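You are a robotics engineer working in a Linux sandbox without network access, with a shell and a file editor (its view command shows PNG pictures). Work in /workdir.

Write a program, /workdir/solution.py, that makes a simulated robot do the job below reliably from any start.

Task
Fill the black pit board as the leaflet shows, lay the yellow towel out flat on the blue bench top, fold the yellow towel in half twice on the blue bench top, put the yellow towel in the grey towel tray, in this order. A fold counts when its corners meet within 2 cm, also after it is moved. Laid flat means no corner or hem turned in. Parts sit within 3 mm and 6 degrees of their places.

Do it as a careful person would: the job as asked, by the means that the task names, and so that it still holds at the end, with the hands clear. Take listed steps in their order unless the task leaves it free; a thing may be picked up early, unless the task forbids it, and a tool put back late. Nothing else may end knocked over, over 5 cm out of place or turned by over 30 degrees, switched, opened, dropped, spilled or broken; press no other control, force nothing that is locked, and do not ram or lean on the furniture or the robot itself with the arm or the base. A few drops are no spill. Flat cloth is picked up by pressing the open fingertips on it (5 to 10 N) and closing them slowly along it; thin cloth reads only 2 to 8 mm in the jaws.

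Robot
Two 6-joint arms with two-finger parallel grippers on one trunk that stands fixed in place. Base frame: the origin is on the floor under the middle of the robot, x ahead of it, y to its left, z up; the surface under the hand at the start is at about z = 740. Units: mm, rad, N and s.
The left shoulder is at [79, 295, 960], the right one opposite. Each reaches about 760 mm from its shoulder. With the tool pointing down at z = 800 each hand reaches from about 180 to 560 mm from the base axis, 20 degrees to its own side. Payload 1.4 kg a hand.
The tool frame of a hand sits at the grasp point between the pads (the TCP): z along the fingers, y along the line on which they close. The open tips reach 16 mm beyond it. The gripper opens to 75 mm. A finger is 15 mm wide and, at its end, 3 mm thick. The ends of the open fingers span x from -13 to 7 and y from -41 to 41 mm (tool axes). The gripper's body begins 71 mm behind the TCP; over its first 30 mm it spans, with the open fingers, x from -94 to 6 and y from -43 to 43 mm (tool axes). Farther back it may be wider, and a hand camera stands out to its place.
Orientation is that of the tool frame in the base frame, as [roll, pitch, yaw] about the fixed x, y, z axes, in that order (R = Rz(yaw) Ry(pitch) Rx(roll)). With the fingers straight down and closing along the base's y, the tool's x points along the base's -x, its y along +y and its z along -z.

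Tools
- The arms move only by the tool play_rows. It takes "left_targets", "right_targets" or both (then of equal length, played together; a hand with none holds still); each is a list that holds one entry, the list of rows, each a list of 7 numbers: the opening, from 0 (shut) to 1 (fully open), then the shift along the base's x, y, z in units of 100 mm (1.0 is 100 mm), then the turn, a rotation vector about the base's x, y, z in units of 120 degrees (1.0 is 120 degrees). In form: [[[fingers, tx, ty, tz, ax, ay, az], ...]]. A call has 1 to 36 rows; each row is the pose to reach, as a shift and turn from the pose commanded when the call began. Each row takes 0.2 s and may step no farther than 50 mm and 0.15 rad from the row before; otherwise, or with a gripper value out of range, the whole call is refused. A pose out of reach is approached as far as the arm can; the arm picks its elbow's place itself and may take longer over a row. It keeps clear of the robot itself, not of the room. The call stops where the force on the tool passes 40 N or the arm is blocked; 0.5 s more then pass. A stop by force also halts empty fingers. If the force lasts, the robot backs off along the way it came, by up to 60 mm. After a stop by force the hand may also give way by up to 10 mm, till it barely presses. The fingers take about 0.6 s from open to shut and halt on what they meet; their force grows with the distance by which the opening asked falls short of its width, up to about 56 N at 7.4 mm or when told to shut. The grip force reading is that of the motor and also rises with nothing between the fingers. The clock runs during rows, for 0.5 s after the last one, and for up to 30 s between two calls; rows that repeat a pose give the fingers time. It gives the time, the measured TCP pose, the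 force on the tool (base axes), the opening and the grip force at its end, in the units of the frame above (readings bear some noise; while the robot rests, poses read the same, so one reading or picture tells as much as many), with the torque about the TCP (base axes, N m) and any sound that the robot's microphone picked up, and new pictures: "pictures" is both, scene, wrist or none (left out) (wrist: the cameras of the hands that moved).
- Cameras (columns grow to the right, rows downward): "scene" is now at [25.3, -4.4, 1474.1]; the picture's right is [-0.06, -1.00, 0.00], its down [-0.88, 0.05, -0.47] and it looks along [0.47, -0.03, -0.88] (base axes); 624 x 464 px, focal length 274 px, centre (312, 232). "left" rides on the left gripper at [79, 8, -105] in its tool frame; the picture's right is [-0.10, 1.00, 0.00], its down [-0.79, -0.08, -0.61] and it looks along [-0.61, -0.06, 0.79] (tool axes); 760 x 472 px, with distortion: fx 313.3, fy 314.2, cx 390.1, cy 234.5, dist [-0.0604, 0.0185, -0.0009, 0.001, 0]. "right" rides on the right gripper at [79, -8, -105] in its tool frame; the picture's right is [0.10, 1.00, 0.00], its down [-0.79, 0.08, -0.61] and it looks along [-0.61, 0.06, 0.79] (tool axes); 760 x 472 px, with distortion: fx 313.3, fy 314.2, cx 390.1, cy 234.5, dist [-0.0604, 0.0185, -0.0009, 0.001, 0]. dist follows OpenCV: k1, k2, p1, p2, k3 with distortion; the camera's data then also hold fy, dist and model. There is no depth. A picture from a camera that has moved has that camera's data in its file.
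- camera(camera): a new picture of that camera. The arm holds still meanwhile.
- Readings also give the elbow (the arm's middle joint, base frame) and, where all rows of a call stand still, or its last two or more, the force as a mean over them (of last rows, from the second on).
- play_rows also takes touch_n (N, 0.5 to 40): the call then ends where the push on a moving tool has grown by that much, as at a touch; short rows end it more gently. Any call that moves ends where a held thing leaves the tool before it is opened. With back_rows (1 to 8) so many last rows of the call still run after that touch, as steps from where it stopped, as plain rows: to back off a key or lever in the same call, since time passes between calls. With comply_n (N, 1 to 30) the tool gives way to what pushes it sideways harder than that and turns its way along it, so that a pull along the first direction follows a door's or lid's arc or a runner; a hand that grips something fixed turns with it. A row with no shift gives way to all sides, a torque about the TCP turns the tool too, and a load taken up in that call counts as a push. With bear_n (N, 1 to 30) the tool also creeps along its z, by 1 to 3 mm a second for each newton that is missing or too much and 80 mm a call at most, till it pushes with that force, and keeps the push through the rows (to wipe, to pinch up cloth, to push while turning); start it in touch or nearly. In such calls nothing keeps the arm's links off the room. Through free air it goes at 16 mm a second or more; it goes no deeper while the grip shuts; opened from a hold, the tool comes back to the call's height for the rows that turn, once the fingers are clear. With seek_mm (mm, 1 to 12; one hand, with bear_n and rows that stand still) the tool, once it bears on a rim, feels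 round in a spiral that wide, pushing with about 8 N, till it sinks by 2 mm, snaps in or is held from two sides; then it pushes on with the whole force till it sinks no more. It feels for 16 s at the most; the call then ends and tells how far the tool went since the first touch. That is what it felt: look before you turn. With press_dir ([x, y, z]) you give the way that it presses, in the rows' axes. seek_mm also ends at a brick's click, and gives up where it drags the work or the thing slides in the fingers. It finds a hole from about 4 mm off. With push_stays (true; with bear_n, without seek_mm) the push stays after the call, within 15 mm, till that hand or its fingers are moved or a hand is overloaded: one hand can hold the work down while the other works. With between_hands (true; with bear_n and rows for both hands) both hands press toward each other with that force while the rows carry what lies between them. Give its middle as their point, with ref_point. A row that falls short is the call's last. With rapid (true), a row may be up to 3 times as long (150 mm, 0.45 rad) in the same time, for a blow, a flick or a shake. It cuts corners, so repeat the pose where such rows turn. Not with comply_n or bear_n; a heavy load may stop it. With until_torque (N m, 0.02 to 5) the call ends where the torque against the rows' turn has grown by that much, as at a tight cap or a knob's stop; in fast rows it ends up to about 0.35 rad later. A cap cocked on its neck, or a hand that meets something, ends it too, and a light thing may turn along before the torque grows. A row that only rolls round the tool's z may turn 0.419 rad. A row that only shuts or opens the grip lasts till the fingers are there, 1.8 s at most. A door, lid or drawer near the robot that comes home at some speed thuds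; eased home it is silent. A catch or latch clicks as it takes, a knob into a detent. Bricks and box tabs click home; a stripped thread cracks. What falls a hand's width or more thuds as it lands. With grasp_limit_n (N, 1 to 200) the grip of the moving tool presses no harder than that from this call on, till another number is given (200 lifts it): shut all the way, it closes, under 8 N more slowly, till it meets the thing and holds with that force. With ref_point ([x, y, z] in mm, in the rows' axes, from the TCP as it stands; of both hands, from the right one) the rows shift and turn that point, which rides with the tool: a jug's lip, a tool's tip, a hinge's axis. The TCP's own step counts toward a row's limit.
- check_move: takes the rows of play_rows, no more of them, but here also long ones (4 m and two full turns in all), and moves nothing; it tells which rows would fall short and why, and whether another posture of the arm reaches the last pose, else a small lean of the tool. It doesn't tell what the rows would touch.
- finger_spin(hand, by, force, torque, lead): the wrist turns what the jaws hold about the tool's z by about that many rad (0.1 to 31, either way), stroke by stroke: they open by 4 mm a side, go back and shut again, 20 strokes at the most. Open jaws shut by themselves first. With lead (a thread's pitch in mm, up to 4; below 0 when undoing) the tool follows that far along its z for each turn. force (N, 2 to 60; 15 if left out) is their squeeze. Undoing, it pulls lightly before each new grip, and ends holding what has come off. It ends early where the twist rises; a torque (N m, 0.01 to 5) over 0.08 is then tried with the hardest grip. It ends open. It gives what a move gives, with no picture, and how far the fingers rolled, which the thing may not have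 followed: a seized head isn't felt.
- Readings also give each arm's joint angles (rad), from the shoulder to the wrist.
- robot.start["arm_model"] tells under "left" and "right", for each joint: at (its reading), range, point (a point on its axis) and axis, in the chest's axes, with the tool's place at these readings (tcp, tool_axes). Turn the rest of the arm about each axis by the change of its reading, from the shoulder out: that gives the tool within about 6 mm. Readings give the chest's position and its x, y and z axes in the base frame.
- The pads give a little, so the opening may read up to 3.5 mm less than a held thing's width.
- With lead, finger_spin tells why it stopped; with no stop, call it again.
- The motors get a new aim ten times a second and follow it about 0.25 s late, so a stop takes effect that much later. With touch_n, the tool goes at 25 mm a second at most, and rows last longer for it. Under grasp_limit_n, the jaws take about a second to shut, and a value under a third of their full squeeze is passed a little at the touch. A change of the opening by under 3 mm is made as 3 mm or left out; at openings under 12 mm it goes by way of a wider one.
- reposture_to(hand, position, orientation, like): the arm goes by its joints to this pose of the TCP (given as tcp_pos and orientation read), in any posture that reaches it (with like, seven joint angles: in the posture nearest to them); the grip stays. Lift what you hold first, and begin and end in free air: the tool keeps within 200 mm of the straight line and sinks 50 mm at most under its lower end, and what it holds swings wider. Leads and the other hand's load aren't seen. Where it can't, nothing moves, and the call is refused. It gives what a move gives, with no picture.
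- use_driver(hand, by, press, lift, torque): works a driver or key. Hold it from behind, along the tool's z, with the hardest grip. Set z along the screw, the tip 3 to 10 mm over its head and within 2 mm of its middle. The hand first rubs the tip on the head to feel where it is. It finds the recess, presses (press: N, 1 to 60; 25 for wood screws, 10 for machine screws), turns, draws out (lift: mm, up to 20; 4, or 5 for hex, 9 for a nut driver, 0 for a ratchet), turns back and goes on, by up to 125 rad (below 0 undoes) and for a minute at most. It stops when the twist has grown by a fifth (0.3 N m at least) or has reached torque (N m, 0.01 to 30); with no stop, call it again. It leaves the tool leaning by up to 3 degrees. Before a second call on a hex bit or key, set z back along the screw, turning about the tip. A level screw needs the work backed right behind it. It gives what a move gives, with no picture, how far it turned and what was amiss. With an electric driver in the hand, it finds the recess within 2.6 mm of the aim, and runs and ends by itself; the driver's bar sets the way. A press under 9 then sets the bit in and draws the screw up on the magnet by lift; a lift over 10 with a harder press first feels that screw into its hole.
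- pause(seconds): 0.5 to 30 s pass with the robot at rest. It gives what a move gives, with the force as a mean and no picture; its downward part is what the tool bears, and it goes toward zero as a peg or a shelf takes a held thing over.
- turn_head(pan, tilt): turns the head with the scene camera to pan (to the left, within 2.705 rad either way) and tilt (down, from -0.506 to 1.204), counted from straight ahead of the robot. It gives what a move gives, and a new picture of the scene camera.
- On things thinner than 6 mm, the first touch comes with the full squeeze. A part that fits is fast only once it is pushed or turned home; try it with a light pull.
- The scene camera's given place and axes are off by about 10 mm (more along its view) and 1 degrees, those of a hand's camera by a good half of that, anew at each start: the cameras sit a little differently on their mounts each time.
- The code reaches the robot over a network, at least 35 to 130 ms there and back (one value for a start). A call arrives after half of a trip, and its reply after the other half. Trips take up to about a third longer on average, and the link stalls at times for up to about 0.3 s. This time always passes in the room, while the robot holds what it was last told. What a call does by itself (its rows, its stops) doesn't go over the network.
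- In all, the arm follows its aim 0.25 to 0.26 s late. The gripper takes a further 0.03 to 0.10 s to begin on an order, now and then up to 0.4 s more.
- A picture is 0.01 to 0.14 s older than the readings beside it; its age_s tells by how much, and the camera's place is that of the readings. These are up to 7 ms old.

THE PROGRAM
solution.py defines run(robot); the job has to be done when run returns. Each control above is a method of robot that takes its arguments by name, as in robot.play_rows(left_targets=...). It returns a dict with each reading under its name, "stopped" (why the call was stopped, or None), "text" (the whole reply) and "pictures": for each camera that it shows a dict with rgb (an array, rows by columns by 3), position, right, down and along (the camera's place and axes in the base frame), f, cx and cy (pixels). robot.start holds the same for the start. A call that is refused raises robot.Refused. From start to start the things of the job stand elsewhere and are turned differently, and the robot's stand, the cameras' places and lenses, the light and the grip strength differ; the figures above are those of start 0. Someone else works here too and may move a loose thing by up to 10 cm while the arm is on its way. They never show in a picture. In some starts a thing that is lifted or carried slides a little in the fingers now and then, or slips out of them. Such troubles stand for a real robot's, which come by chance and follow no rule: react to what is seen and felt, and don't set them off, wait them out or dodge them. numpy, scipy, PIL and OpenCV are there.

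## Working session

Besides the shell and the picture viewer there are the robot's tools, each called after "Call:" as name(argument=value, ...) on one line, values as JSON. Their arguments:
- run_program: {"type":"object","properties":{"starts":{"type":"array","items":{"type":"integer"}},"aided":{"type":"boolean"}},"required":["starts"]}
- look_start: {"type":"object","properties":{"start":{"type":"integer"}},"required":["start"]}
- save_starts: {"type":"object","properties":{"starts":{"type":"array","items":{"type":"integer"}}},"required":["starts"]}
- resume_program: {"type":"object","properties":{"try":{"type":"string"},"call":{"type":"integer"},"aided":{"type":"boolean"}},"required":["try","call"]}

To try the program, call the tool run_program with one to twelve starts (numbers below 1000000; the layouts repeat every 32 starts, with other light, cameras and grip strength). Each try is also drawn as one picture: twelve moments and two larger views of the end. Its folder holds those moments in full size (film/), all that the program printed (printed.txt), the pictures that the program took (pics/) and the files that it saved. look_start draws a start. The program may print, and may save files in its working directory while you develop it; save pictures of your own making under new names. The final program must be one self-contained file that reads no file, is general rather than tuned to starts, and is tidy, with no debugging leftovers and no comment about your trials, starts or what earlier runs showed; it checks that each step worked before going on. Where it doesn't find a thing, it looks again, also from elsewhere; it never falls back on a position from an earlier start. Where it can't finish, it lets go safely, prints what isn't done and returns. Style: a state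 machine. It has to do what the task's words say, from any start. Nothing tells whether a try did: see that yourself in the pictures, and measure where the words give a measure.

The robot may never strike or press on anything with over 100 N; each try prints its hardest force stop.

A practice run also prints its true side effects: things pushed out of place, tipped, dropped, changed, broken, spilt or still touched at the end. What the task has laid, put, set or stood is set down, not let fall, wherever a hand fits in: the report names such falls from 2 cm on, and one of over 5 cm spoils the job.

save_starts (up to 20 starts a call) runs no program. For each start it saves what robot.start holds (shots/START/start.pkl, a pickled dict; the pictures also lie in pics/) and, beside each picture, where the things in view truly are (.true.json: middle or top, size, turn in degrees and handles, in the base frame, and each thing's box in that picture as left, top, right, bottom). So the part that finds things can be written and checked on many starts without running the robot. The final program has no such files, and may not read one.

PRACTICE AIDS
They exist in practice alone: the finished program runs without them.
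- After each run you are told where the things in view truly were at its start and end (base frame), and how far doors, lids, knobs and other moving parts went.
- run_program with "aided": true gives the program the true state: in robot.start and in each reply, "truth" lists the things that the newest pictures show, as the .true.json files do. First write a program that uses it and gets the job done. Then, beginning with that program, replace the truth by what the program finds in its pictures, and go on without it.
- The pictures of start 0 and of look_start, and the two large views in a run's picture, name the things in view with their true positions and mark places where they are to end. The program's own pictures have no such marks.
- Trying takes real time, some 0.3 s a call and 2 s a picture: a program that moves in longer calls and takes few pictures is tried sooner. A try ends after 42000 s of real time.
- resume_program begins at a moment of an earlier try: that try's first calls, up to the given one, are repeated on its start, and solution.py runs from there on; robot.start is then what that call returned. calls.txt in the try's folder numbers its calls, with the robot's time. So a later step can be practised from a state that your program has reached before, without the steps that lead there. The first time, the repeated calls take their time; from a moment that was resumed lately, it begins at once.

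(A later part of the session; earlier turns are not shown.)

```bash
cd /workdir; cat src/45_finding.py src/47_towel_sight.py
```

```text
# ---------------------------------------------------------------- finding things on the bench

TONE_WEIGHTS = np.array([0.7, 1.0, 1.0], np.float32)


def unhidden(view, things):
    """The mask of the pixels in which none of the things stands before the bench."""
    v, u = np.mgrid[1 : view.size[1] : 3, 1 : view.size[0] : 3]
    rays = view.rays(np.dstack([u, v])).reshape(-1, 3)
    free = (np.isinf(first_hit(things, view.eye, rays)[0]) & (rays[:, 2] < -0.2)).reshape(u.shape)
    free = cv2.erode(free.astype(np.float32), np.ones((3, 3)))
    return cv2.resize(free, tuple(view.size), interpolation=cv2.INTER_LINEAR)


def bench_tone(view, free):
    """The tone of the bench top in this picture."""
    grid = np.mgrid[300:820:8, -460:420:8, 0:1].reshape(3, -1).T + [0, 0, BENCH]
    uv = view.project(grid)
    uv = uv[view.shows(uv) & ((grid - view.eye) @ view.T[:3, 2] > 30)].round().astype(int)
    tones = view.tones[uv[:, 1], uv[:, 0]][free[uv[:, 1], uv[:, 0]] > 0.5]
    blueness = tones[:, 2] - tones[:, 1]
    if len(tones) < 50:
        return tone(BENCH_BLUE)
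    return np.median(tones[abs(blueness - np.percentile(blueness, 85)) < 0.06], axis=0)


class Plan:
    """What a picture shows of a level rectangle, seen from straight above: x runs down the rows, y along them."""

    def __init__(self, view, low, high, z, cell):
        self.low, self.z, self.cell = np.array(low[:2], float), z, cell
        x, y = np.mgrid[low[0] : high[0] : cell, low[1] : high[1] : cell]
        self.points = np.dstack([x, y, np.full(x.shape, z)])
        self.uv = view.project(self.points)
        self.seen = view.shows(self.uv, 1) & ((self.points - view.eye) @ view.T[:3, 2] > 30)
        self.view = view

    def of(self, image):
        return self.view.sample(image, self.uv)

    def point(self, row, column):
        return np.r_[self.low + self.cell * np.array([row, column]), self.z]


def stencil(thing, turn, cell):
    """How a thing differs from the bench when seen from above, and the cells that count."""
    n = int(thing.radius / cell) + 4
    x, y = np.mgrid[-n : n + 1, -n : n + 1] * cell
    eye = np.array([0, 0, BENCH + 5000])
    rays = unit(np.dstack([x, y, np.full(x.shape, BENCH)]).reshape(-1, 3) - eye)
    tones = first_hit([(thing.solids, thing.at([0, 0], turn))], eye, rays)[2].reshape(x.shape + (3,))
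    window = cv2.dilate((~np.isnan(tones[..., 0])).astype(np.float32), np.ones((5, 5)))
    difference = np.nan_to_num(tones - tone(BENCH_BLUE)).astype(np.float32) * TONE_WEIGHTS
    return cv2.GaussianBlur(difference, (0, 0), 0.8), window


def likely_spots(view, thing, free, low, high, count=4):
    """Resting poses at which the colours match a thing's; (score, pose) pairs, the best first."""
    cell = 6.0 if thing.radius > 100 else 3.0
    rim = thing.radius + 5 * cell
    plan = Plan(view, np.array(low[:2]) - rim, np.array(high[:2]) + rim, BENCH + thing.height / 2, cell)
    towel = cv2.dilate(cv2.erode(yellow(view).astype(np.float32), np.ones((5, 5))), np.ones((11, 11)))
    valid = (plan.of(free * (towel < 0.5)) > 0.5) * plan.seen.astype(np.float32)
    found = (plan.of(view.tones) - bench_tone(view, free)).astype(np.float32) * TONE_WEIGHTS * valid[..., None]
    power = (found**2).sum(2)
    turns = [0.0] if thing.radius < 30 else np.arange(0, thing.period - 0.01, rad(10))
    scores = []
    for turn in turns:
        wanted, window = stencil(thing, turn, cell)
        own = (wanted**2).sum(2)
        common = cv2.matchTemplate(found, wanted, cv2.TM_CCORR)
        total = cv2.matchTemplate(np.dstack([power, valid]), np.dstack([window, own]), cv2.TM_CCORR)
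        scores.append(2 * common / (total + 0.3 * own.sum()))
    best, which = np.max(scores, axis=0), np.argmax(scores, axis=0)
    half, spots = len(window) // 2, []
    for _ in range(count):
        row, column = np.unravel_index(best.argmax(), best.shape)
        if best[row, column] > 0.25:
            spots.append((best[row, column], thing.at(plan.point(row + half, column + half), turns[which[row, column]])))
        cv2.circle(best, (int(column), int(row)), int(min(thing.radius * 1.5, 50) / cell), 0, -1)
    return spots


def merit(fit):
    return fit.share * math.sqrt(fit.count)


def fit_at_rest(view, thing, rest, place, turns, count):
    """Fit a thing in one of its resting poses near a place, starting from the best `count` of some turns."""
    solids, centre, fits = [moved(solid, rest) for solid in thing.solids], thing.middle(rest), []
    reach = min(60, (32 if isinstance(thing, Pen) else 14) * view.focal[0] / norm(place - view.eye))
    feet = [pose(place, rz(turn)) for turn in turns]
    for _, foot in slide(view, solids, feet, reach, BENCH_BLUE)[:count] or [(0, feet[0])]:
        middle = view.on_plane(view.project(apply(foot, centre)), BENCH + centre[2])
        start = pose(at_height(middle, BENCH), rz(bearing(foot[:3, 0])))
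        spread = [15, 15, 1 if isinstance(thing, Pen) else 2, 0.7, 0.7, 15]
        fits.append(Fit([view], solids, start, spread, reaches=(6, 4, 3, 2), behind=BENCH_BLUE))
        fits[-1].T = fits[-1].T @ rest
    return max(fits, key=merit)


def resting_fit(view, thing, T):
    """Fit a thing that rests on the bench near T; a pen may lie the other way round, a ring may have fallen over."""
    (place, turn), usual, near = thing.spot(T), thing.rests[0], np.radians([0, -4, 4])
    if isinstance(thing, Pen):
        ways = [(place, turn)] + [(place - shift * level(turn), turn + math.pi) for shift in (0, 28)]
        return max((fit_at_rest(view, thing, usual, p, t + near, 2) for p, t in ways), key=merit)
    if not isinstance(thing, Ring):
        return fit_at_rest(view, thing, usual, place, turn + near, 3)
    turns = turn + np.arange(0, thing.period - 0.01, rad(15))
    upright = fit_at_rest(view, thing, usual, place, turns, 3)
    if upright.share > 0.85 and thing.rest(T) is usual:
        return upright
    ways = zip(thing.rests[1:], (turns, turn + np.radians(range(0, 360, 20))))
    fallen = max((fit_at_rest(view, thing, rest, place, turns, 3) for rest, turns in ways), key=merit)
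    return fallen if fallen.share > 0.65 and fallen.count > 25 and merit(fallen) > 1.1 * merit(upright) else upright


def deck_offset(view):
    """How far from its place the robot's deck shows. The bench's edge can pass for its rim, but lies farther out."""
    spread, reaches = [15, 12, 0.1, 0.03, 0.03, 0.03], (10, 8, 5, 3, 2)
    guesses = itertools.product((0, -25, 25), ((110, 110, 110), (40, 25, 20)))
    fits = [Fit([view], DECK, pose([x, 0, 0]), spread, pose(), reaches, floor) for x, floor in guesses]
    fits = [fit for fit in fits if fit.count > 35]
    if not fits:
        return np.zeros(3)
    nearest, clearest = min(fits, key=lambda fit: fit.T[0, 3] - fit.count / 30), max(fits, key=lambda fit: fit.count)
    return np.array([nearest.T[0, 3], clearest.T[1, 3], 0])


class Scene:
    """What is known of the bench and the things on it."""

    def __init__(self):
        self.bench, self.leaflet = Thing("bench", BENCH_TOP), Thing("leaflet", leaflet_solids())
        self.board, self.tray = Thing("pit board", board_solids()), Thing("tray", tray_solids(), 180)
        self.towel, self.heap, self.parts = None, None, kit()
        self.tray_home, self.tray_touched = None, False

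    def seated(self):
        return [part for part in self.parts if part.seat is not None]

    def things(self, *but):
        """All that has been seen, as (solids, pose) pairs."""
        for part in self.seated():
            part.T = self.board.T @ part.seat
        known = [self.board, self.tray, self.leaflet, self.heap, *self.parts]
        return [(DECK, pose())] + [(t.solids, t.T) for t in known if t and t.T is not None and t not in but]

    def obstacles(self, *but):
        walls = [] if self.bench.T is None else [(WALLS, self.bench.T)]
        things = [(TRAY_WALLS if solids is self.tray.solids else solids, T) for solids, T in self.things(*but)]
        return things + [(PLATFORM + HEAD_POLE, pose())] + walls

    def covers(self, part):
        """Whether the towel lies on a part."""
        return self.towel and any(self.towel.depth(ball) > 4 - ball[3] for ball in placed(part.T, part.balls))

    def note_tray(self, T):
        """Take note of the tray's pose. Its home goes along with it, unless it was the robot that moved it."""
        if not self.tray_touched:
            self.tray_home = T[:3, 3] + (0 if self.tray_home is None else self.way_home())
        self.tray.T, self.tray_touched = T, False

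    def way_home(self):
        return at_height(self.tray_home - self.tray.T[:3, 3], 0)

    def bounds(self):
        return self.bench.T[:2, 3] - BENCH_HALF, self.bench.T[:2, 3] + BENCH_HALF

    def open_bench(self, view, *but):
        """The mask of the pixels that should show bare bench."""
        free = unhidden(view, view.things + self.things(*but))
        v, u = np.mgrid[1 : view.size[1] : 3, 1 : view.size[0] : 3]
        on_top = (abs(view.on_plane(np.dstack([u, v]), BENCH) - self.bench.T[:3, 3])[..., :2] < BENCH_HALF).all(2)
        return free * cv2.resize(cv2.erode(on_top.astype(np.float32), np.ones((3, 3))), tuple(view.size))

    def find_bench(self, view):
        """Find the bench top; gives the view's pose, set right by that level rectangle and the robot's deck."""
        bare, view = view.among([(SHOULDERS, pose())]), view.among(self.things() + [(PLATFORM, pose())])
        free = unhidden(view, view.things)
        blue = norm((view.tones - bench_tone(view, free))[..., 1:], axis=2) < 0.13
        mask = cv2.morphologyEx((blue & (free > 0.5)).astype(np.uint8), cv2.MORPH_OPEN, np.ones((5, 5)))
        rim = max(cv2.findContours(mask, cv2.RETR_EXTERNAL, cv2.CHAIN_APPROX_NONE)[0], key=len, default=[])
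        if len(rim) < 400:
            raise Trouble("the bench top is not to be seen")
        hull, cut = cv2.convexHull(rim), cv2.erode(free, np.ones((21, 21)), borderValue=0) < 0.5
        outer = [p for p in rim[:, 0].tolist() if cv2.pointPolygonTest(hull, p, True) < 1.5 and not cut[p[1], p[0]]]
        rays, seen = view.rays(outer), view.on_plane(rim[:, 0], BENCH)
        guess = pose([seen[:, 0].max() - BENCH_HALF[0], (seen[:, 1].max() + seen[:, 1].min()) / 2, BENCH])

        def misses(d):
            T = nudged(guess, d)
            eye, along = apply(inv(T), view.eye), rays @ T[:3, :3]
            outside = (abs(eye - along * eye[2] / along[:, 2:])[:, :2] - BENCH_HALF).max(1)
            return np.r_[outside / 3, d[2] / 10, d[3:] / rad(0.5)]

        rough = nudged(guess, least_squares(misses, np.zeros(6), loss="soft_l1", x_scale="jac").x)
        fit = Fit([view], BENCH_TOP, rough, [5, 5, 5, 0.3, 0.3, 0.3], reaches=(3, 2), behind=(120, 120, 120))
        levelled = pose(UP * BENCH) @ inv(fit.T) @ view.T
        if fit.share < 0.4 or abs(levelled[2, 3] - view.eye[2]) > 55:
            raise Trouble("the bench's edges are unclear")
        bare.T = pose(at_height(view.eye, levelled[2, 3]), levelled[:3, :3])
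        T = shifted(bare.T, -deck_offset(bare))
        self.bench.T = pose(at_height(T[:3, 3] - levelled[:3, 3], BENCH))
        return T

    def find(self, view, thing, near=None, within=130, least=0.6):
        """Look for a resting thing in a view, all over the bench or near a point; gives its outline's fit."""
        but = [thing, *self.seated()] if thing is self.board else [thing]
        low, high = self.bounds() if near is None else (near[:2] - within, near[:2] + within)
        spots = likely_spots(view, thing, self.open_bench(view, *but), low, high, 6 if thing is self.tray else 3)
        if near is not None:
            spots.sort(key=lambda spot: norm(thing.spot(spot[1])[0] - near) / 400 - spot[0])
        turns = (0, math.pi / 2) if thing is self.tray else (0,)
        for _, T in spots:
            fits = [resting_fit(view.among(self.things(*but)), thing, T @ pose(R=rz(turn))) for turn in turns]
            fit = max(fits, key=lambda fit: fit.share)
            if fit.share > least and fit.count > 20:
                return fit
        return None

    def find_leaflet(self, view):
        view, solids = view.among(self.things(self.leaflet)), self.leaflet.solids
        behind = self.board.spot()[0] + [250, 0, 0]
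        guesses = [pose(behind + [0, y, 0], rz(rad(turn))) for y in (-160, 0, 160) for turn in (-8, 0, 8)]
        fit = resting_fit(view, self.leaflet, slide(view, solids, guesses, 50, BENCH_BLUE)[0][1])
        if fit.share < 0.4:
            raise Trouble("the leaflet is not to be seen")
        self.leaflet.T = fit.T

    def find_towel(self, view):
        """Note the towel's rim, and where it is in the way as a heap."""
        self.towel, self.heap = Patch.seen(view, *self.bounds()), None
        if self.towel:
            feet, top = np.array_split(self.towel.rim - self.towel.middle, 24), UP * 65
            sectors = [np.vstack([foot, foot + UP * 6, 0.55 * foot + top, 0 * top, top]) for foot in feet]
            self.heap = Thing("towel", [Solid(sector) for sector in sectors])
            self.heap.T = pose(self.towel.middle)

    def glimpse(self, view, parts):
        """Note the likeliest place of each part; a closer look has to confirm it."""
        for part in parts:
            part.T = None
        free, taken = self.open_bench(view), []
        spots = [(*spot, part) for part in parts for spot in likely_spots(view, part, free, *self.bounds())]
        for score, T, part in sorted(spots, key=lambda spot: -spot[0]):
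            balls = placed(T, part.balls)
            if score > 0.35 and part.T is None and all(gap_between(balls, other) > -8 for other in taken):
                part.T = T
                taken.append(balls)
# ---------------------------------------------------------------- seeing the towel

SHEET = 296.0
PACE = 2.0


def yellow(view):
    """How much each pixel looks like the towel, from 0 to 1."""
    red, blue = view.tones[..., 1], view.tones[..., 2]
    return np.clip((-blue - 0.15) / 0.5, 0, 1) * (red > -0.15) * (red < 0.2 - 0.3 * blue)


def area(polygon):
    return cv2.contourArea(polygon[:, :2].astype(np.float32))


class Patch:
    """The rim of the towel as a picture shows it: evenly spaced points, with the cloth to their left."""

    def __init__(self, ring):
        ring = ring[:: 1 if cv2.contourArea(ring[:, :2].astype(np.float32), True) > 0 else -1]
        ring = gaussian_filter1d(ring, 1.5, axis=0, mode="wrap")
        run = np.r_[0, np.cumsum(norm(np.roll(ring, -1, 0) - ring, axis=1))]
        s = np.arange(0, run[-1], PACE)
        self.rim = np.c_[np.interp(s, run[:-1], ring[:, 0]), np.interp(s, run[:-1], ring[:, 1]), np.full(len(s), BENCH)]
        self.area = area(self.rim)
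        moments = cv2.moments(self.rim[:, :2].astype(np.float32))
        self.middle = np.array([moments["m10"] / moments["m00"], moments["m01"] / moments["m00"], BENCH])

    @staticmethod
    def seen(view, low, high, z=BENCH + 4, cell=1.5):
        """The largest yellow patch within a rectangle, or None."""
        plan = Plan(view, low, high, z, cell)
        mask = ((plan.of(yellow(view).astype(np.float32)) > 0.5) & plan.seen).astype(np.uint8)
        mask = cv2.morphologyEx(mask, cv2.MORPH_OPEN, np.ones((3, 3)))
        rings = cv2.findContours(mask, cv2.RETR_EXTERNAL, cv2.CHAIN_APPROX_NONE)[0]
        ring = max((plan.points[ring[:, 0, 1], ring[:, 0, 0]] for ring in rings), key=area, default=None)
        return Patch(ring) if ring is not None and area(ring) > 2500 else None

    def depth(self, point):
        """How far a point lies inside the rim."""
        return cv2.pointPolygonTest(self.rim[:, :2].astype(np.float32), (float(point[0]), float(point[1])), True)

    def turns(self, near, far):
        """How far the rim turns to the left at each point, judged by the stretches from near to far on both sides."""
        near, far = int(near / PACE), int(far / PACE)
        before = np.roll(self.rim, near, 0) - np.roll(self.rim, far, 0)
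        after = np.roll(self.rim, -far, 0) - np.roll(self.rim, -near, 0)
        return np.arctan2(np.cross(before, after)[:, 2], (before * after).sum(1))

    def tips(self):
        """The indices of the rim's pointed places."""
        turns = self.turns(0, 16)
        return np.flatnonzero((turns == maximum_filter1d(turns, 15, mode="wrap")) & (turns > rad(40)))

    def inward(self, k):
        """The direction from a point of the rim into the cloth."""
        return unit(np.cross(UP, self.rim[(k + 11) % len(self.rim)] - self.rim[k - 11]))

    def corner(self, guess, turn):
        """The square corner near a guess that has a side along a direction, or None."""
        axes = rz(turn).T[:2]
        runs = abs(unit(np.roll(self.rim, -3, 0) - np.roll(self.rim, 3, 0)) @ axes.T) > 0.85
        for reach in (75, 50):
            near = norm(self.rim - guess, axis=1) < reach
            sides = [(self.rim[near & runs[:, 1 - k]] - guess) @ axes[k] for k in (0, 1)]
            if min(map(len, sides)) < 8:
                return None
            guess = guess + [np.median(side) for side in sides] @ axes
        return guess if self.depth(guess) > -12 else None

    def hems(self, facing):
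        """Stretches of the rim that may be a whole hem, as (doubt, first index, last index), the likeliest first.

        Those whose outer side faces in the given direction are preferred.
        """
        sharp, bends, choices = self.turns(0, 12), self.turns(0, 22), []
        for a, b in itertools.permutations(self.tips(), 2):
            stretch = np.arange(a, a + (b - a) % len(self.rim)) % len(self.rim)
            length, chord = len(stretch) * PACE, self.rim[b] - self.rim[a]
            if 120 < norm(chord) < SHEET + 15 and length < 1.5 * SHEET:
                doubt = abs(length - SHEET + 12) / 30 + (length - norm(chord)) / 60
                doubt += 6 * (bends[stretch[12:-12]] ** 2).mean() + 4 * np.maximum(0, rad(75) - sharp[[a, b]]).sum()
                choices.append((doubt + 1.5 * (1 - unit(chord) @ level(facing + math.pi / 2)), a, b))
        return sorted(choices)

    def quad(self):
        """The corners, anticlockwise from the near left one, at which four straight sides fitted to the rim meet."""
        box = np.c_[cv2.boxPoints(cv2.minAreaRect(self.rim[:, :2].astype(np.float32))), np.full(4, BENCH)]
        box = np.array(sorted(box, key=lambda corner: bearing(corner - self.middle)))
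        along, across = side_offsets(self.rim, box)
        lines = []
        for k in range(4):
            own = (abs(across).argmin(0) == k) & (abs(along[k] - 0.5) < 0.44)
            points = self.rim[own] if own.sum() > 4 else box[[k, (k + 1) % 4]]
            dx, dy, x, y = cv2.fitLine(points[:, :2].astype(np.float32), cv2.DIST_L2, 0, 0.01, 0.01).ravel()
            lines.append(np.cross([x, y, 1], [x + dx, y + dy, 1]))
        meets = np.cross(np.roll(lines, 1, 0), lines)
        corners = np.c_[meets[:, :2] / meets[:, 2:], np.full(4, BENCH)]
        return np.roll(corners, -unit(sides_of(corners))[:, 1].argmin(), 0)

    def flaw(self):
        """How far the rim and its four straight sides lie apart at the most."""
        corners = self.quad()
        return max(abs(side_offsets(self.rim, corners)[1].min(0)).max(), *(-self.depth(c) for c in corners))


def sides_of(corners):
    return np.roll(corners, -1, 0) - corners


def side_offsets(points, corners):
    """For each side of a polygon and each point: its share of the way along that side, and how far it lies inside."""
    sides, reach = sides_of(corners)[:, None], points - corners[:, None]
    return (reach * sides).sum(2) / (sides**2).sum(2), np.cross(unit(sides), reach)[..., 2]
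```

```bash
cd /workdir; cat dev/hook.py dev/common.py dev/towel_log.py dev/short.py dev/build.sh dev/seq.sh; cat runs/040_start436/log.txt | cut -c1-170 | head -150
```

```text
import pickle, time, traceback, os
np.set_printoptions(precision=1, suppress=True, linewidth=200)
_t0=time.time();_LOG=[];_NOW=[0.0];_TRUTH={};_LAST=[None]
def say(*a):
    with open('log.txt','a') as f: f.write(' '.join(map(str,('%4.0f %5.1f #%d'%(time.time()-_t0,_NOW[0],len(_LOG)),*a)))+'\n')
_call=Rig.call
def _logged(self,control,**k):
    r=_call(self,control,**k);_NOW[0]=r.get('time',_NOW[0])
    for t in r.get('truth',[]): _TRUTH.setdefault(t['name'],[]).append(t)
    _LOG.append(1);_LAST[0]=r
    with open('log.pkl','ab') as f: pickle.dump((control,k,r,{h:dict(T=a.T,aim=a.aim,mount=a.mount,width=a.width,hold=a.hold) for h,a in self.arms.items()}),f)
    if r.get('stopped'): say('  stop:',r['stopped'])
    if 'leant' in r.get('text',''): say('  LEANT:',[l for l in r['text'].split('\n') if 'leant' in l])
    return r
Rig.call=_logged
START=int(os.getcwd().split('start')[-1].split('_')[0])
NAMES={'socket':'wheel nut socket'}
def truth_of(name,near):
    c=[t for k,v in _TRUTH.items() if k.endswith(name) for t in v[-6:] if 'centre' in t][::-1]
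    return min(c,key=lambda t:round(norm(np.array(t['centre'][:2])-near[:2])/20),default=None)
def traced(cls,name,after=None):
    f=getattr(cls,name)
    def g(self,*a,**k):
        t=time.process_time()
        try: r=f(self,*a,**k)
        except Trouble as e: say(name,'TROUBLE',e);raise
        m=after(self,r,*a,**k) if after else ''
        if m is not None: say(name,m)
        return r
    g.__name__=name;setattr(cls,name,g)
def hold_text(arm):
    if arm.held is None: return 'empty'
    return '%s w%.1f hold %s tilt %.1f'%(arm.hand[0],arm.width,arm.hold[:3,3].round(1),np.degrees(np.arctan2(arm.hold[0,2],-arm.hold[2,2])))
def on_board(part):
    b=_TRUTH['black pit board'][-1];B=pose(at_height(b['centre'],BENCH),rz(rad(b['yaw'])));t=truth_of(part.name,apply(B,part.seat[:3,3]))
    return (apply(inv(B),t['centre'])-part.seat[:3,3]).round(1),t['tilt'],b['centre'],b['yaw']
def seat_note(H,r,arm):
    p=H.scene.seated()[-1];v=H.rig.hand_view(arm);f=H.mover.refit(v,H.scene.board,reach=0)
    if f: H.scene.board.T=f.T
    H.scene.things()
    return p.name,on_board(p) if _TRUTH else '',f and round(f.share,2),[(q.name[:3],None if s is None else round(s,2)) for q in H.scene.seated() for s in [H.at_home(v,q)]]
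traced(Handler,'locate',lambda H,r,p,a:(p.name,r and (p.middle().round(),round(p.T[2,2],1)),r and _TRUTH and (truth_of(p.name,p.middle()) or {}).get('centre')))
traced(Handler,'confirm',lambda H,r,p,a:None if r else 'FAILED')
traced(Handler,'bring_nearer');traced(Handler,'set_upright');traced(Handler,'put_aside')
traced(Handler,'pick',lambda H,r,a,p,s:hold_text(a))
traced(Handler,'hand_over',lambda H,r,g,t,l:hold_text(t))
traced(Handler,'sight_seat',lambda H,r,a:(r,hold_text(a),apply(inv(H.scene.board.T),a.held.T[:3,3]).round(1)))
traced(Handler,'lower',lambda H,r,a,g:(round(r,1),a.force))
traced(Handler,'seat',seat_note);traced(Mover,'find_board',lambda M,r,a:M.scene.board.spot())
_cal=calibrate
def calibrate(a,s):
    _cal(a,s);S=_J[0].scene
    say('calib',a.hand,[round(float(norm(offset(a.true(r)@rel,T)[:3])),1) for r,rel,T,w in s],a.shift,S.board.spot()[0],[p.name for p in S.parts if p.T is None])
_J=[];_ji=Job.__init__
def _init(s,r): _ji(s,r);_J.append(s)
Job.__init__=_init
traced(Handler,'astray',lambda H,r,p:[q.name for q in r]);traced(Handler,'at_home',lambda H,r,v,p:None if r is None or r>.6 else (p.name,round(r,2)));traced(Job,'recover');traced(Job,'get_ready');traced(Job,'seat_part',lambda J,r:None);traced(Job,'uncover_part')
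def print(*a):
    import sys,builtins
    e=sys.exc_info()[1];say('PRINT',*a,traceback.format_exc()[-600:] if e and not isinstance(e,Trouble) else '');builtins.print(*a)
def corners_now():
    t=_TRUTH['yellow towel'][-1];return np.array(t['own_corners'])+getattr(_J[0],'frame',0),t
def cs():
    if not _TRUTH: return ''
    J=_J[0];c=corners_now()[0];d=cdist(c,c)
    if d.max()<90:
        c=c[np.argsort(c[:,2])];return 'at %s rel %s GAP %.0f flat %.0f'%((c[0]-[0,0,740]).round().astype(int).tolist(),(c[1:]-c[0]).round().astype(int).tolist(),d.max(),cdist(c[:,:2],c[:,:2]).max())
    if np.sort(d,1)[:,1].max()<60:
        P=sorted({tuple(sorted((i,np.argsort(d[i])[1]),key=lambda k:c[k,2])) for i in range(4)},key=lambda p:-c[p[0],1])
        return 'pairs '+' '.join('%s+%s'%((c[a]-[0,0,740]).round().astype(int).tolist(),(c[b]-c[a]).round().astype(int).tolist()) for a,b in P)
    return str((c-[0,0,740]).round().astype(int).tolist())
def towel_note(label):
    J=_J[0];P=J.scene.towel
    if not P: return say(label,'no towel')
    q=P.quad();m='%s area %.3f sides %s flaw %.0f q01 %s'%(label,P.area/SHEET**2,norm(sides_of(q),axis=1).round().astype(int),P.flaw(),q[:2,:2].round().astype(int).tolist())
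    if _TRUTH: m+=' | open %.2f %s'%(corners_now()[1]['lies_open'],cs())
    say(m.replace(', ',','))
def sty(T):
    h=bearing(np.cross(T[:3,1],UP));return '%d/%d/%d'%(round(math.degrees(h)),round(math.degrees(math.asin(T[:3,2]@level(h)))),round(math.degrees(math.asin(T[2,1]))))
def _ends(P): return (apply(P[-1],[0,0,16.2])-[0,0,740]).round().astype(int)
traced(Stroker,'displacement',lambda S,r,a,p:(a.hand[0],r[0][:2],round(float(r[1]),2)))
def tips_of(a): return apply(a.T,FINGERTIPS)
def _mname(m): return [k for k in ('CORNER','HEM','END','STACK','WALL') if globals()[k] is m][0]
_sw=Stroker.sweep_shut
def _sweep(S,paths,m):
    b=[(tips_of(a)-apply(P[0],[0,0,16.2])).round().astype(int).tolist() for a,P in paths.items()];c=cs();_sw(S,paths,m)
    say('shut',_mname(m),[(a.hand[0],_ends(P[1:2])[:2].tolist(),sty(P[0]),sty(P[-1]),'miss',e,(tips_of(a)-apply(P[1],[0,0,16.2])).round().astype(int).tolist(),a.width) for (a,P),e in zip(paths.items(),b)],'was',c)
Stroker.sweep_shut=_sweep
_lift=Rig.lift
def _lift2(R,arms):
    r=_lift(R,arms)
    if _J[0].stroker.pinching: say('lifted',[(a.width,_ends([a.T]).tolist()) for a in arms],cs());[R.hand_view(a) for a in arms]
    return r
Rig.lift=_lift2
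traced(Stroker,'pinch',lambda *a:None)
traced(Stroker,'carry',lambda S,r,paths,*a,**k:(S.rig.head_view() and [(a.hand[0],_ends(P).tolist(),(a.T[:3,3]-P[-1][:3,3]).round(),a.width) for a,P in paths.items()],cs()))
traced(Folder,'see_corners',lambda F,r,t,g:(None if r is None else r[:,:2].round().tolist(),'guess',g[:,:2].round().tolist()))
_rel=Stroker.release
def _release(S,o): say('letgo',[(a.hand[0],_ends([a.T]).tolist(),a.width) for a in S.pinching],cs());_rel(S,o)
Stroker.release=_release
traced(Spreader,'slide_tray',lambda F,r,s:s);traced(Spreader,'draw_near');traced(Spreader,'make_room',lambda F,r:(r[0].middle[:2],round(r[0].turn,1),r[1][:2]))
traced(Job,'see_towel',lambda J,r:towel_note('>'+r.__name__))
STROKES_ALLOWED,SETBACKS_ALLOWED=11,8
if START%2==0: DRAWING_ROLLS=(32,10,-12,-12,-12,-12,-12,15)
FLIP={385:'red wheel nut',390:'socket',394:'blue wheel nut',397:'socket'}
_fp=Job.find_part
def _find(J):
    global upright_holds
    p=next((p for p in J.scene.parts if p.seat is None),None)
    if p and p.name==FLIP.get(START) and not getattr(J,'flipped',0):
        J.flipped=1;H=J.handler;H.locate(p,H.picker(p));old=upright_holds;say('FLIP')
        upright_holds=lambda part,lean:[inv(g)@T for T in [part.at([0,0],0,part.rests[1])] for g in grasps(part,T,Style(lean))]
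        try: H.set_upright(p)
        finally: upright_holds=old
    return _fp(J)
_find.__name__='find_part';Job.find_part=_find
_lay0=Stroker.lay
def _lay1(S,paths,m):
    if m is STACK:
        for a,b in((0,1),(1,3),(3,5),(5,7)): S.carry(part_of(paths,a,b))
        paths=part_of(paths,7)
    _lay0(S,paths,m)
    if m is STACK:
        J=_J[0];J.LAST=True;J.see_towel();a=J.handler.by_nearness(J.scene.towel.middle)[0];room=J.mover.room(a)
        for T in J.mover.viewpoints(a,J.scene.towel.middle-[40,-40,0],(200,260,330),leans=(30,45,60)):
            if room(T)>25: J.mover.travel(a,T);J.rig.hand_view(a);break
Stroker.lay=_lay1
_lo=Job.lay_out
def _lay(J): return None if getattr(J,'LAST',0) else _lo(J)
_lay.__name__='lay_out';Job.lay_out=_lay
#!/bin/bash
# build.sh [dev files...] : concatenates src (+ dev additions) into solution.py
cd /workdir
python - "$@" <<'P'
import glob,sys
parts=[open(f).read().strip('\n') for f in sorted(glob.glob('src/[0-9]*.py'))+sys.argv[1:]]
open('solution.py','w').write('\n\n\n'.join(parts)+'\n')
compile(open('solution.py').read(),'solution.py','exec')
P
grep -hoE '^(def |class )?[A-Za-z_]+( =|\(|:)' src/[0-9]*.py | sed -E 's/^(def|class) //; s/( =|\(|:)//' | sort | uniq -d | sed 's/^/DUPLICATE /'
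#!/bin/bash
# seq.sh RUN [starts]: short sequence of towel states
r=$1; shift
for d in $( [ $# -gt 0 ] && for s in "$@"; do echo /workdir/runs/${r}_start$s; done || ls -d /workdir/runs/${r}_start*); do echo -n "${d##*start}: "; grep -hE '#[0-9]+ (>|draw_near|slide_tray|PRINT|shut)' $d/log.txt | sed 's/np.float64//g; s/, /,/g; s/array//g' | awk '{ if ($4=="PRINT") printf "[%s %s %s %s] ", $6,$7,$8,$9; else if ($4=="shut") printf "%s ", substr($5,1,1); else if ($4 ~ /^>/) printf "%s%s %s ", $3,$4,$6; else printf "%s ", $4} END {print ""}' | sed 's/lay_out/L/g; s/fold_again/F2/g; s/put_tray_back/IN/g; s/a pinch has not/pinch/g'; done
  31   6.2 #7 get_ready 
 144  40.5 #29 calib right [8.6, 7.9, 3.7, 8.1, 4.8, 0.8, 1.5, 1.3] [-8.1  1.5  1.3] [556.5 356.3 740. ] []
 218  64.1 #42 calib left [1.4, 1.4, 1.2, 1.0, 1.0, 1.1] [ 9.8 -1.4 -1.3] [556.5 356.3 740. ] []
 238  71.1 #45 locate ('red wheel nut', (array([482., 522., 749.]), np.float64(1.0)), [481.0, 520.0, 750.0])
 261  77.9 #52 pick l w35.2 hold [ 7.9  0.  23. ] tilt -30.9
 272  80.2 #54 sight_seat (True, 'l w35.2 hold [ 7.4 -0.  22.9] tilt -30.8', array([-88.5, -43.8,  83.7]))
 280  81.8 #56 sight_seat (True, 'l w35.2 hold [ 7.5 -0.  22.8] tilt -30.7', array([-83.9, -40.7,  54.7]))
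 286  82.8 #58 sight_seat (True, 'l w35.2 hold [ 7.6 -0.2 22.8] tilt -30.9', array([-83.3, -38.6,  45.7]))
 291  83.7 #60 sight_seat (True, 'l w35.2 hold [ 7.6 -0.2 22.7] tilt -30.9', array([-83.2, -38.6,  42.6]))
 300  84.7 #62 sight_seat (True, 'l w35.2 hold [ 7.6 -0.2 22.7] tilt -30.9', array([-83.7, -38.6,  42.5]))
 306  85.7 #64 sight_seat (True, 'l w35.2 hold [ 7.7 -0.2 22.7] tilt -31.0', array([-83.1, -39.5,  43.1]))
 321  88.9 #67 lower (np.float64(-1.0), array([ 0.6, -0.9,  2.1]))
 330  91.3 #70 seat ('red wheel nut', (array([-0.4,  0.1, 10. ]), 0, [556.0, 356.0, 763.0], -162.0), np.float64(0.95), [('red', np.float64(0.88))])
 341  94.4 #72 locate ('red wheel nut', (array([457., 116., 750.]), np.float64(1.0)), [456.0, 119.0, 750.0])
 372 103.5 #79 pick l w35.2 hold [ 6. -0. 24.] tilt -29.9
 389 107.2 #81 sight_seat (True, 'l w35.2 hold [ 5.3 -0.2 25.2] tilt -31.4', array([-85.3,  42.4,  81.7]))
 395 108.3 #83 sight_seat (True, 'l w35.2 hold [ 5.  -0.2 25.7] tilt -31.2', array([-81.6,  41.2,  44. ]))
 400 109.3 #85 sight_seat (True, 'l w35.2 hold [ 4.8 -0.1 25.8] tilt -30.8', array([-85.2,  40.3,  48.7]))
 405 110.3 #87 sight_seat (True, 'l w35.2 hold [ 5.  -0.1 25.6] tilt -30.9', array([-84.2,  39.8,  49.6]))
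 420 113.5 #90 lower (np.float64(0.1), array([-3.1, -0.3, -0.3]))
 428 115.7 #93 seat ('red wheel nut', (array([ 0.2, -0.2, 10. ]), 0, [556.0, 356.0, 763.0], -162.0), np.float64(0.93), [('red', np.float64(0.93)), ('red', np.float64(0.85
 439 119.1 #95 locate ('blue wheel nut', (array([351., 430., 751.]), np.float64(1.0)), [353.0, 430.0, 750.0])
 469 128.9 #102 pick l w35.2 hold [ 1.9 -0.  24.3] tilt -10.1
 486 133.0 #104 sight_seat (True, 'l w35.2 hold [ 0.9  0.1 24.8] tilt -10.1', array([79.3, 37.9, 81.9]))
 492 134.2 #106 sight_seat (True, 'l w35.2 hold [ 1.3  0.1 24.5] tilt -11.4', array([84. , 39.8, 53.4]))
 497 135.2 #108 sight_seat (True, 'l w35.2 hold [ 1.4  0.1 24.4] tilt -11.6', array([86.3, 39.1, 42. ]))
 501 136.2 #110 sight_seat (True, 'l w35.2 hold [ 1.4  0.1 24.4] tilt -11.6', array([83.7, 40.3, 46.3]))
 513 139.4 #113 lower (np.float64(-0.5), array([-0.8, -0.3,  0.8]))
 522 141.8 #116 seat ('blue wheel nut', (array([ 0.4, -0.1, 10. ]), 0, [556.0, 356.0, 763.0], -162.0), np.float64(0.97), [('red', None), ('red', None), ('blu', np.float64
 532 145.1 #118 locate ('blue wheel nut', (array([355., 164., 750.]), np.float64(1.0)), [356.0, 167.0, 750.0])
 556 152.1 #125 pick l w35.2 hold [ 1.8 -0.  23.5] tilt -10.2
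 569 154.8 #127 sight_seat (True, 'l w35.2 hold [ 1.9 -0.1 22.9] tilt -10.8', array([ 83.8, -38.2,  81.1]))
 576 156.0 #129 sight_seat (True, 'l w35.2 hold [ 2.  -0.1 22.9] tilt -11.1', array([ 83.4, -39.2,  55. ]))
 581 157.0 #131 sight_seat (True, 'l w35.2 hold [ 2.  -0.1 23. ] tilt -11.4', array([ 84.7, -40.3,  46.2]))
 588 158.7 #133   stop: stopped in row 1 (left hand): the held thing left the tool; the commanded pose is now the measured one
 588 158.7 #133 lower TROUBLE the arm met something
 588 158.7 #133 seat TROUBLE the arm met something
 588 158.7 #133 seat_part TROUBLE the arm met something
 588 158.7 #133 PRINT Setback: the arm met something. 
 607 163.6 #136 recover 
 690 195.3 #152 locate ('blue wheel nut', False, False)
 699 199.1 #154 displacement ('r', array([-2.5, 10. ]), 0.03)
 743 205.9 #159 shut CORNER [('r', [464, -34], '69/25/-9', '69/35/0', 'miss', [1, 2, 1], [-4, 2, -3], 4.6)] was [[537, 31, 3], [428, -28, 3], [667, -123, 3], [616, 64, 5]
 754 207.3 #160 lifted [(4.4, [459, -33, 21])] [[537, 31, 3], [453, -39, 18], [667, -123, 3], [616, 64, 5]]
 783 210.1 #163 carry ([('r', [534, -41, 40], array([ 5., -0.,  7.]), 4.4)], '[[539, 31, 3], [535, -46, 45], [667, -123, 3], [616, 64, 4]]')
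 783 210.1 #163 letgo [('r', [540, -41, 47], 4.4)] [[539, 31, 3], [535, -46, 45], [667, -123, 3], [616, 64, 4]]
 826 217.0 #167 uncover_part 
 924 248.8 #183 locate ('blue wheel nut', False, False)
 936 252.3 #185 displacement ('r', array([22.5, -0. ]), 0.05)
 936 252.3 #185 pinch TROUBLE the towel is not where it was seen
 936 252.3 #185 uncover_part TROUBLE the towel is not where it was seen
 936 252.3 #185 PRINT Setback: the towel is not where it was seen. 
 954 257.6 #188 recover 
1047 288.2 #204 locate ('blue wheel nut', False, False)
1063 293.4 #206 displacement ('l', array([-0. , -2.5]), 0.01)
1118 301.0 #211 shut CORNER [('l', [460, -26], '-135/25/9', '-135/15/30', 'miss', [0, 0, 0], [-2, 3, -5], 3.9)] was [[539, 32, 3], [393, -84, 3], [667, -123, 3], [616, 64
1134 302.4 #212 lifted [(3.9, [461, -27, 26])] [[539, 32, 3], [395, -72, 3], [667, -123, 3], [616, 64, 5]]
1173 305.3 #215 carry ([('l', [525, -55, 37], array([-7.,  4., -9.]), 3.9)], '[[535, 36, 3], [442, -41, 3], [672, -123, 3], [616, 65, 5]]')
1173 305.3 #215 letgo [('l', [517, -51, 28], 3.9)] [[535, 36, 3], [442, -41, 3], [672, -123, 3], [616, 65, 5]]
1223 313.5 #219 uncover_part 
1311 344.2 #235 locate ('blue wheel nut', False, False)
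1322 348.0 #237 displacement ('r', array([20. ,  2.5]), 0.06)
1322 348.0 #237 pinch TROUBLE the towel is not where it was seen
1322 348.0 #237 uncover_part TROUBLE the towel is not where it was seen
1322 348.0 #237 PRINT Setback: the towel is not where it was seen. 
1340 353.2 #240 recover 
1429 384.7 #256 locate ('blue wheel nut', False, False)
1446 388.9 #258 displacement ('r', array([-0.,  5.]), 0.04)
1513 395.0 #262   stop: stopped in row 7 (right hand): the held thing left the tool; the commanded pose is now the measured one
1596 400.6 #263 shut CORNER [('r', [521, 11], '56/25/-9', '56/35/0', 'miss', [3, 2, 3], [9, 14, -1], 7.8)] was [[534, 38, 3], [411, -64, 3], [673, -124, 3], [616, 65, 5]]
1618 402.0 #264 lifted [(7.6, [528, 23, 22])] [[548, 40, 15], [408, -58, 3], [673, -124, 3], [617, 66, 4]]
1659 404.6 #267 carry ([('r', [561, -41, 40], array([2., 0., 0.]), 7.6)], '[[583, -25, 38], [420, -58, 13], [682, -129, 3], [618, 70, 5]]')
1659 404.6 #267 letgo [('r', [564, -41, 40], 7.6)] [[583, -25, 38], [420, -58, 13], [682, -129, 3], [618, 70, 5]]
1710 412.0 #271 uncover_part 
1801 443.3 #287 locate ('blue wheel nut', False, False)
1815 448.0 #289 PRINT Not done: the blue wheel nut is not on the board; the socket is not on the board; the valve tool is not on the board; the paint marker is not on the
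```

```bash
cd /workdir; for r in 036 037 038 039 040; do grep -H "left the tool" runs/${r}_*/log.txt | sed 's/; the commanded.*//' | cut -c1-150; done; echo; grep -H "calib right" runs/0{38,39,40}_*/log.txt | sed 's/log.txt.*calib right//' | cut -c6-140
```

```text
runs/036_start320/log.txt:1687 439.2 #353   stop: stopped in row 2 (left hand): the held thing left the tool
runs/036_start321/log.txt:1331 370.1 #302   stop: stopped in row 2 (left hand): the held thing left the tool
runs/036_start321/log.txt:1473 394.2 #315   stop: stopped in row 6 (left hand): the held thing left the tool
runs/036_start323/log.txt: 863 265.5 #232   stop: stopped in row 2 (right hand): the held thing left the tool
runs/036_start323/log.txt:1072 337.7 #285   stop: stopped in row 6 (right hand): the held thing left the tool
runs/036_start324/log.txt:2346 489.5 #365   stop: stopped in row 2 (left hand): the held thing left the tool
runs/036_start325/log.txt:1561 403.7 #336   stop: stopped in row 2 (right hand): the held thing left the tool
runs/036_start328/log.txt: 313  98.6 #70   stop: stopped in row 6 (left hand): the held thing left the tool
runs/036_start337/log.txt: 194  64.7 #43   stop: stopped in row 5 (left hand): the held thing left the tool
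runs/036_start340/log.txt: 771 202.3 #129   stop: stopped in row 15 (left hand): the held thing left the tool
runs/036_start340/log.txt:1492 412.1 #303   stop: stopped in row 4 (right hand): the held thing left the tool
runs/036_start350/log.txt: 192  65.5 #46   stop: stopped in row 7 (left hand): the held thing left the tool
runs/036_start350/log.txt:3194 604.9 #397   stop: stopped in row 7 (left hand): the held thing left the tool
runs/038_start354/log.txt: 513 172.4 #141   stop: stopped in row 8 (left hand): the held thing left the tool
runs/038_start359/log.txt:2067 508.4 #366   stop: stopped in row 7 (right hand): the held thing left the tool
runs/038_start361/log.txt: 192  74.4 #51   stop: stopped in row 4 (left hand): the held thing left the tool
runs/038_start361/log.txt: 253  95.6 #64   stop: stopped in row 7 (left hand): the held thing left the tool
runs/038_start369/log.txt:2825 609.7 #444   stop: stopped in row 7 (right hand): the held thing left the tool
runs/038_start372/log.txt:2692 542.2 #359   stop: stopped in row 7 (right hand): the held thing left the tool
runs/038_start372/log.txt:3093 593.2 #379   stop: stopped in row 7 (left hand): the held thing left the tool
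runs/038_start377/log.txt:1398 407.8 #312   stop: stopped in row 7 (right hand): the held thing left the tool
runs/038_start378/log.txt:2069 526.9 #390   stop: stopped in row 7 (right hand): the held thing left the tool
runs/038_start382/log.txt: 399 130.6 #112   stop: stopped in row 5 (left hand): the held thing left the tool
runs/039_start384/log.txt:2592 542.9 #399   stop: stopped in row 7 (right hand): the held thing left the tool
runs/039_start385/log.txt:3145 681.2 #478   stop: stopped in row 7 (right hand): the held thing left the tool
runs/039_start386/log.txt: 236  82.6 #50   stop: stopped in row 9 (left hand): the held thing left the tool
runs/039_start386/log.txt: 647 222.3 #185   stop: stopped in row 11 (right hand): the held thing left the tool
runs/039_start386/log.txt:1452 438.3 #344   stop: stopped in row 7 (left hand): the held thing left the tool
runs/039_start386/log.txt:2101 512.5 #386   stop: stopped in row 7 (right hand): the held thing left the tool
runs/039_start386/log.txt:2382 554.2 #414   stop: stopped in row 7 (right hand): the held thing left the tool
runs/039_start386/log.txt:2510 574.7 #428   stop: stopped in row 7 (right hand): the held thing left the tool
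runs/039_start390/log.txt:3386 690.0 #484   stop: stopped in row 7 (right hand): the held thing left the tool
runs/039_start390/log.txt:3877 762.2 #524   stop: stopped in row 7 (right hand): the held thing left the tool
runs/039_start390/log.txt:4263 802.8 #544   stop: stopped in row 7 (right hand): the held thing left the tool
runs/039_start390/log.txt:5632 933.1 #604   stop: stopped in row 7 (left hand): the held thing left the tool
runs/039_start400/log.txt:2325 511.2 #374   stop: stopped in row 7 (left hand): the held thing left the tool
runs/039_start400/log.txt:2791 565.6 #406   stop: stopped in row 7 (right hand): the held thing left the tool
runs/039_start400/log.txt:2943 588.1 #420   stop: stopped in row 7 (right hand): the held thing left the tool
runs/039_start400/log.txt:3137 615.9 #436   stop: stopped in row 7 (left hand): the held thing left the tool
runs/039_start401/log.txt:2572 581.4 #426   stop: stopped in row 7 (right hand): the held thing left the tool
runs/039_start401/log.txt:3747 706.2 #486   stop: stopped in row 7 (right hand): the held thing left the tool
runs/039_start404/log.txt:1294 386.7 #320   stop: stopped in row 7 (left hand): the held thing left the tool
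runs/039_start404/log.txt:1622 430.3 #340   stop: stopped in row 7 (right hand): the held thing left the tool
runs/039_start404/log.txt:1987 474.4 #360   stop: stopped in row 7 (right hand): the held thing left the tool
runs/039_start404/log.txt:2704 557.3 #400   stop: stopped in row 7 (right hand): the held thing left the tool
runs/039_start409/log.txt:1376 425.4 #337   stop: stopped in row 7 (right hand): the held thing left the tool
runs/039_start409/log.txt:1987 498.0 #379   stop: stopped in row 7 (left hand): the held thing left the tool
runs/039_start411/log.txt:3446 692.6 #477   stop: stopped in row 7 (right hand): the held thing left the tool
runs/039_start411/log.txt:3762 742.0 #497   stop: stopped in row 7 (right hand): the held thing left the tool
runs/040_start419/log.txt:1221 324.8 #254   stop: stopped in row 6 (right hand): the held thing left the tool
runs/040_start419/log.txt:3564 681.8 #446   stop: stopped in row 7 (right hand): the held thing left the tool
runs/040_start420/log.txt:1254 317.8 #285   stop: stopped in row 2 (right hand): the held thing left the tool
runs/040_start420/log.txt:3226 612.1 #470   stop: stopped in row 7 (right hand): the held thing left the tool
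runs/040_start421/log.txt: 576 167.8 #126   stop: stopped in row 8 (left hand): the held thing left the tool
runs/040_start421/log.txt:3001 691.5 #544   stop: stopped in row 7 (right hand): the held thing left the tool
runs/040_start427/log.txt:3762 692.3 #452   stop: stopped in row 7 (right hand): the held thing left the tool
runs/040_start435/log.txt:3198 628.6 #416   stop: stopped in row 7 (right hand): the held thing left the tool
runs/040_start436/log.txt: 588 158.7 #133   stop: stopped in row 1 (left hand): the held thing left the tool
runs/040_start436/log.txt:1513 395.0 #262   stop: stopped in row 7 (right hand): the held thing left the tool
runs/040_start442/log.txt:3700 744.9 #491   stop: stopped in row 7 (right hand): the held thing left the tool

038_start352/ [2.3 2.4 2.3 2.7 2.4 4.1] [-15.5   5.5  -0.2] [492.7 282.1 740. ] []
038_start353/ [4.5 3.5 3.7 1.7 2.4 1.3] [-3.8  3.   3.8] [580.6 336.6 740. ] []
038_start354/ [3.5 2.  5.4 6.3 4.2 4.4] [ 3.9 -1.3 -1.4] [480.8 111.  740. ] []
038_start356/ [3.9 6.7 2.7 1.8 3.1 2.2] [5.9 1.4 4.8] [593.9 249.5 740. ] []
038_start359/ [2.6 3.7 5.8 3.5 4.3 4.2] [-11.6   1.7   1.5] [488.5 255.1 740. ] []
038_start361/ [6.1 4.4 2.4 2.5 4.1 2.4] [39.2 -2.2  4.4] [577.2 396.1 740. ] []
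038_start369/ [3.3 2.6 4.2 3.2 6.  3.8] [17.   7.4 -1.6] [506.7 108.6 740. ] []
038_start372/ [2.5 1.2 1.6 3.3 1.9 4. ] [-11.5   4.3   4.6] [556.8 356.5 740. ] []
038_start377/ [2.4 2.7 2.2 2.5 4.1 2.3] [13.4  4.   1.4] [470.6 298.1 740. ] []
038_start378/ [3.1 5.4 2.7 3.9 1.7 2.3] [ 6.5  1.  -2.5] [476.1  33.  740. ] []
038_start382/ [2.  1.6 1.2 2.7 3.9] [17.   2.2  4.2] [596.7 420.2 740. ] []
039_start384/ [4.2, 4.7, 7.3, 4.5, 1.4, 2.5, 1.4, 2.7] [-7.2  3.5 -2.8] [501.4 281.1 740. ] []
039_start385/ [5.2, 3.1, 4.6, 17.9, 2.2, 0.1, 1.6, 2.5] [1.7 6.4 1.5] [580.5 337.1 740. ] []
039_start386/ [6.6, 5.6, 5.1, 5.6, 1.5, 1.7, 0.8, 1.5] [ 8.8 -1.  -2.2] [481.2 111.3 740. ] []
039_start390/ [6.2, 7.1, 7.0, 22.6, 1.4, 1.7, 2.4, 2.0] [-23.6  -2.3   8.2] [555.2 352.6 740. ] []
039_start391/ [5.3, 3.7, 5.9, 10.3, 3.9, 2.7, 2.2, 2.7] [-2.   1.2  0.5] [492.6 255.2 740. ] []
039_start394/ [5.8, 6.1, 15.6, 7.2, 1.4, 1.0, 1.6, 3.9] [23.7  0.9 -3.6] [480.6 261.4 740. ] []
039_start397/ [7.9, 7.4, 21.0, 24.0, 3.1, 2.1, 1.5, 0.6] [-9.9  1.6  1.5] [525.2  69.4 740. ] []
039_start400/ [14.7, 7.6, 8.7, 7.0, 5.9, 0.9, 2.5, 2.5] [14.2  0.8  0.3] [572.1 188.2 740. ] []
039_start401/ [6.7, 5.4, 5.4, 10.1, 1.5, 0.9, 0.4, 2.3] [21.9  7.1 -3.1] [506.7 108.5 740. ] []
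039_start404/ [10.1, 4.2, 4.6, 12.9, 1.1, 1.5, 1.7, 2.4] [-9.   2.7  2. ] [555.6 356.  740. ] []
039_start409/ [6.0, 3.4, 6.5, 4.8, 3.4, 2.0, 1.6, 3.2] [13.   3.6 -2. ] [470.2 298.2 740. ] []
039_start411/ [19.2, 5.2, 3.3, 3.7, 3.8] [6.9 0.2 4. ] [562.1 478.6 740. ] ['valve tool']
040_start419/ [9.0, 10.2, 9.1, 3.3, 1.0, 3.1, 1.0, 2.1] [-5.1  2.7 -4.9] [536.7 357.3 740. ] []
040_start420/ [6.1, 2.9, 4.9, 7.7, 1.6, 2.7, 3.4, 2.4] [ 9.2  6.6 -0.3] [593.6 251.6 740. ] []
040_start421/ [5.8, 4.0, 1.1, 1.7, 2.6, 3.1] [4.  0.5 0.2] [624.1 262.7 740. ] []
040_start424/ [4.2, 10.7, 7.7, 6.7, 1.0, 2.6, 0.3, 1.9] [3.1 5.7 1.2] [453.5 256.8 740. ] []
040_start425/ [7.5, 6.3, 5.1, 6.5, 2.0, 1.5, 3.3, 3.9] [11.   0.3  0.9] [546.  396.4 740. ] []
040_start427/ [4.7, 6.4, 5.6, 6.0, 2.0, 1.3, 2.5, 1.9] [ 3.1  5.1 -1.1] [462.9 277.3 740. ] []
040_start430/ [6.8, 6.3, 9.7, 3.9, 1.1, 1.7, 1.9, 2.2] [ 5.7  2.7 -0.5] [572.9 215.8 740. ] []
040_start435/ [6.2, 5.7, 9.8, 14.5, 0.9, 0.8, 1.5, 1.7] [6.9 1.3 2.1] [438.4 321.1 740. ] []
040_start436/ [8.6, 7.9, 3.7, 8.1, 4.8, 0.8, 1.5, 1.3] [-8.1  1.5  1.3] [556.5 356.3 740. ] []
040_start438/ [3.4, 5.6, 7.4, 6.1, 0.8, 2.9, 2.4, 1.1] [ 3.3 -3.4 -0.2] [486.4 289.6 740. ] []
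040_start442/ [4.1, 7.6, 3.4, 4.8, 2.0, 0.7, 0.7, 0.5] [ 8.  -1.3 -0.6] [476.   30.8 740. ] []
040_start445/ [6.1, 5.2, 3.2, 10.0, 0.6, 1.0, 1.2, 0.4] [-5.4  2.8  1.1] [489.1 124.7 740. ] []grep: runs/037_*/log.txt: No such file or directory
```

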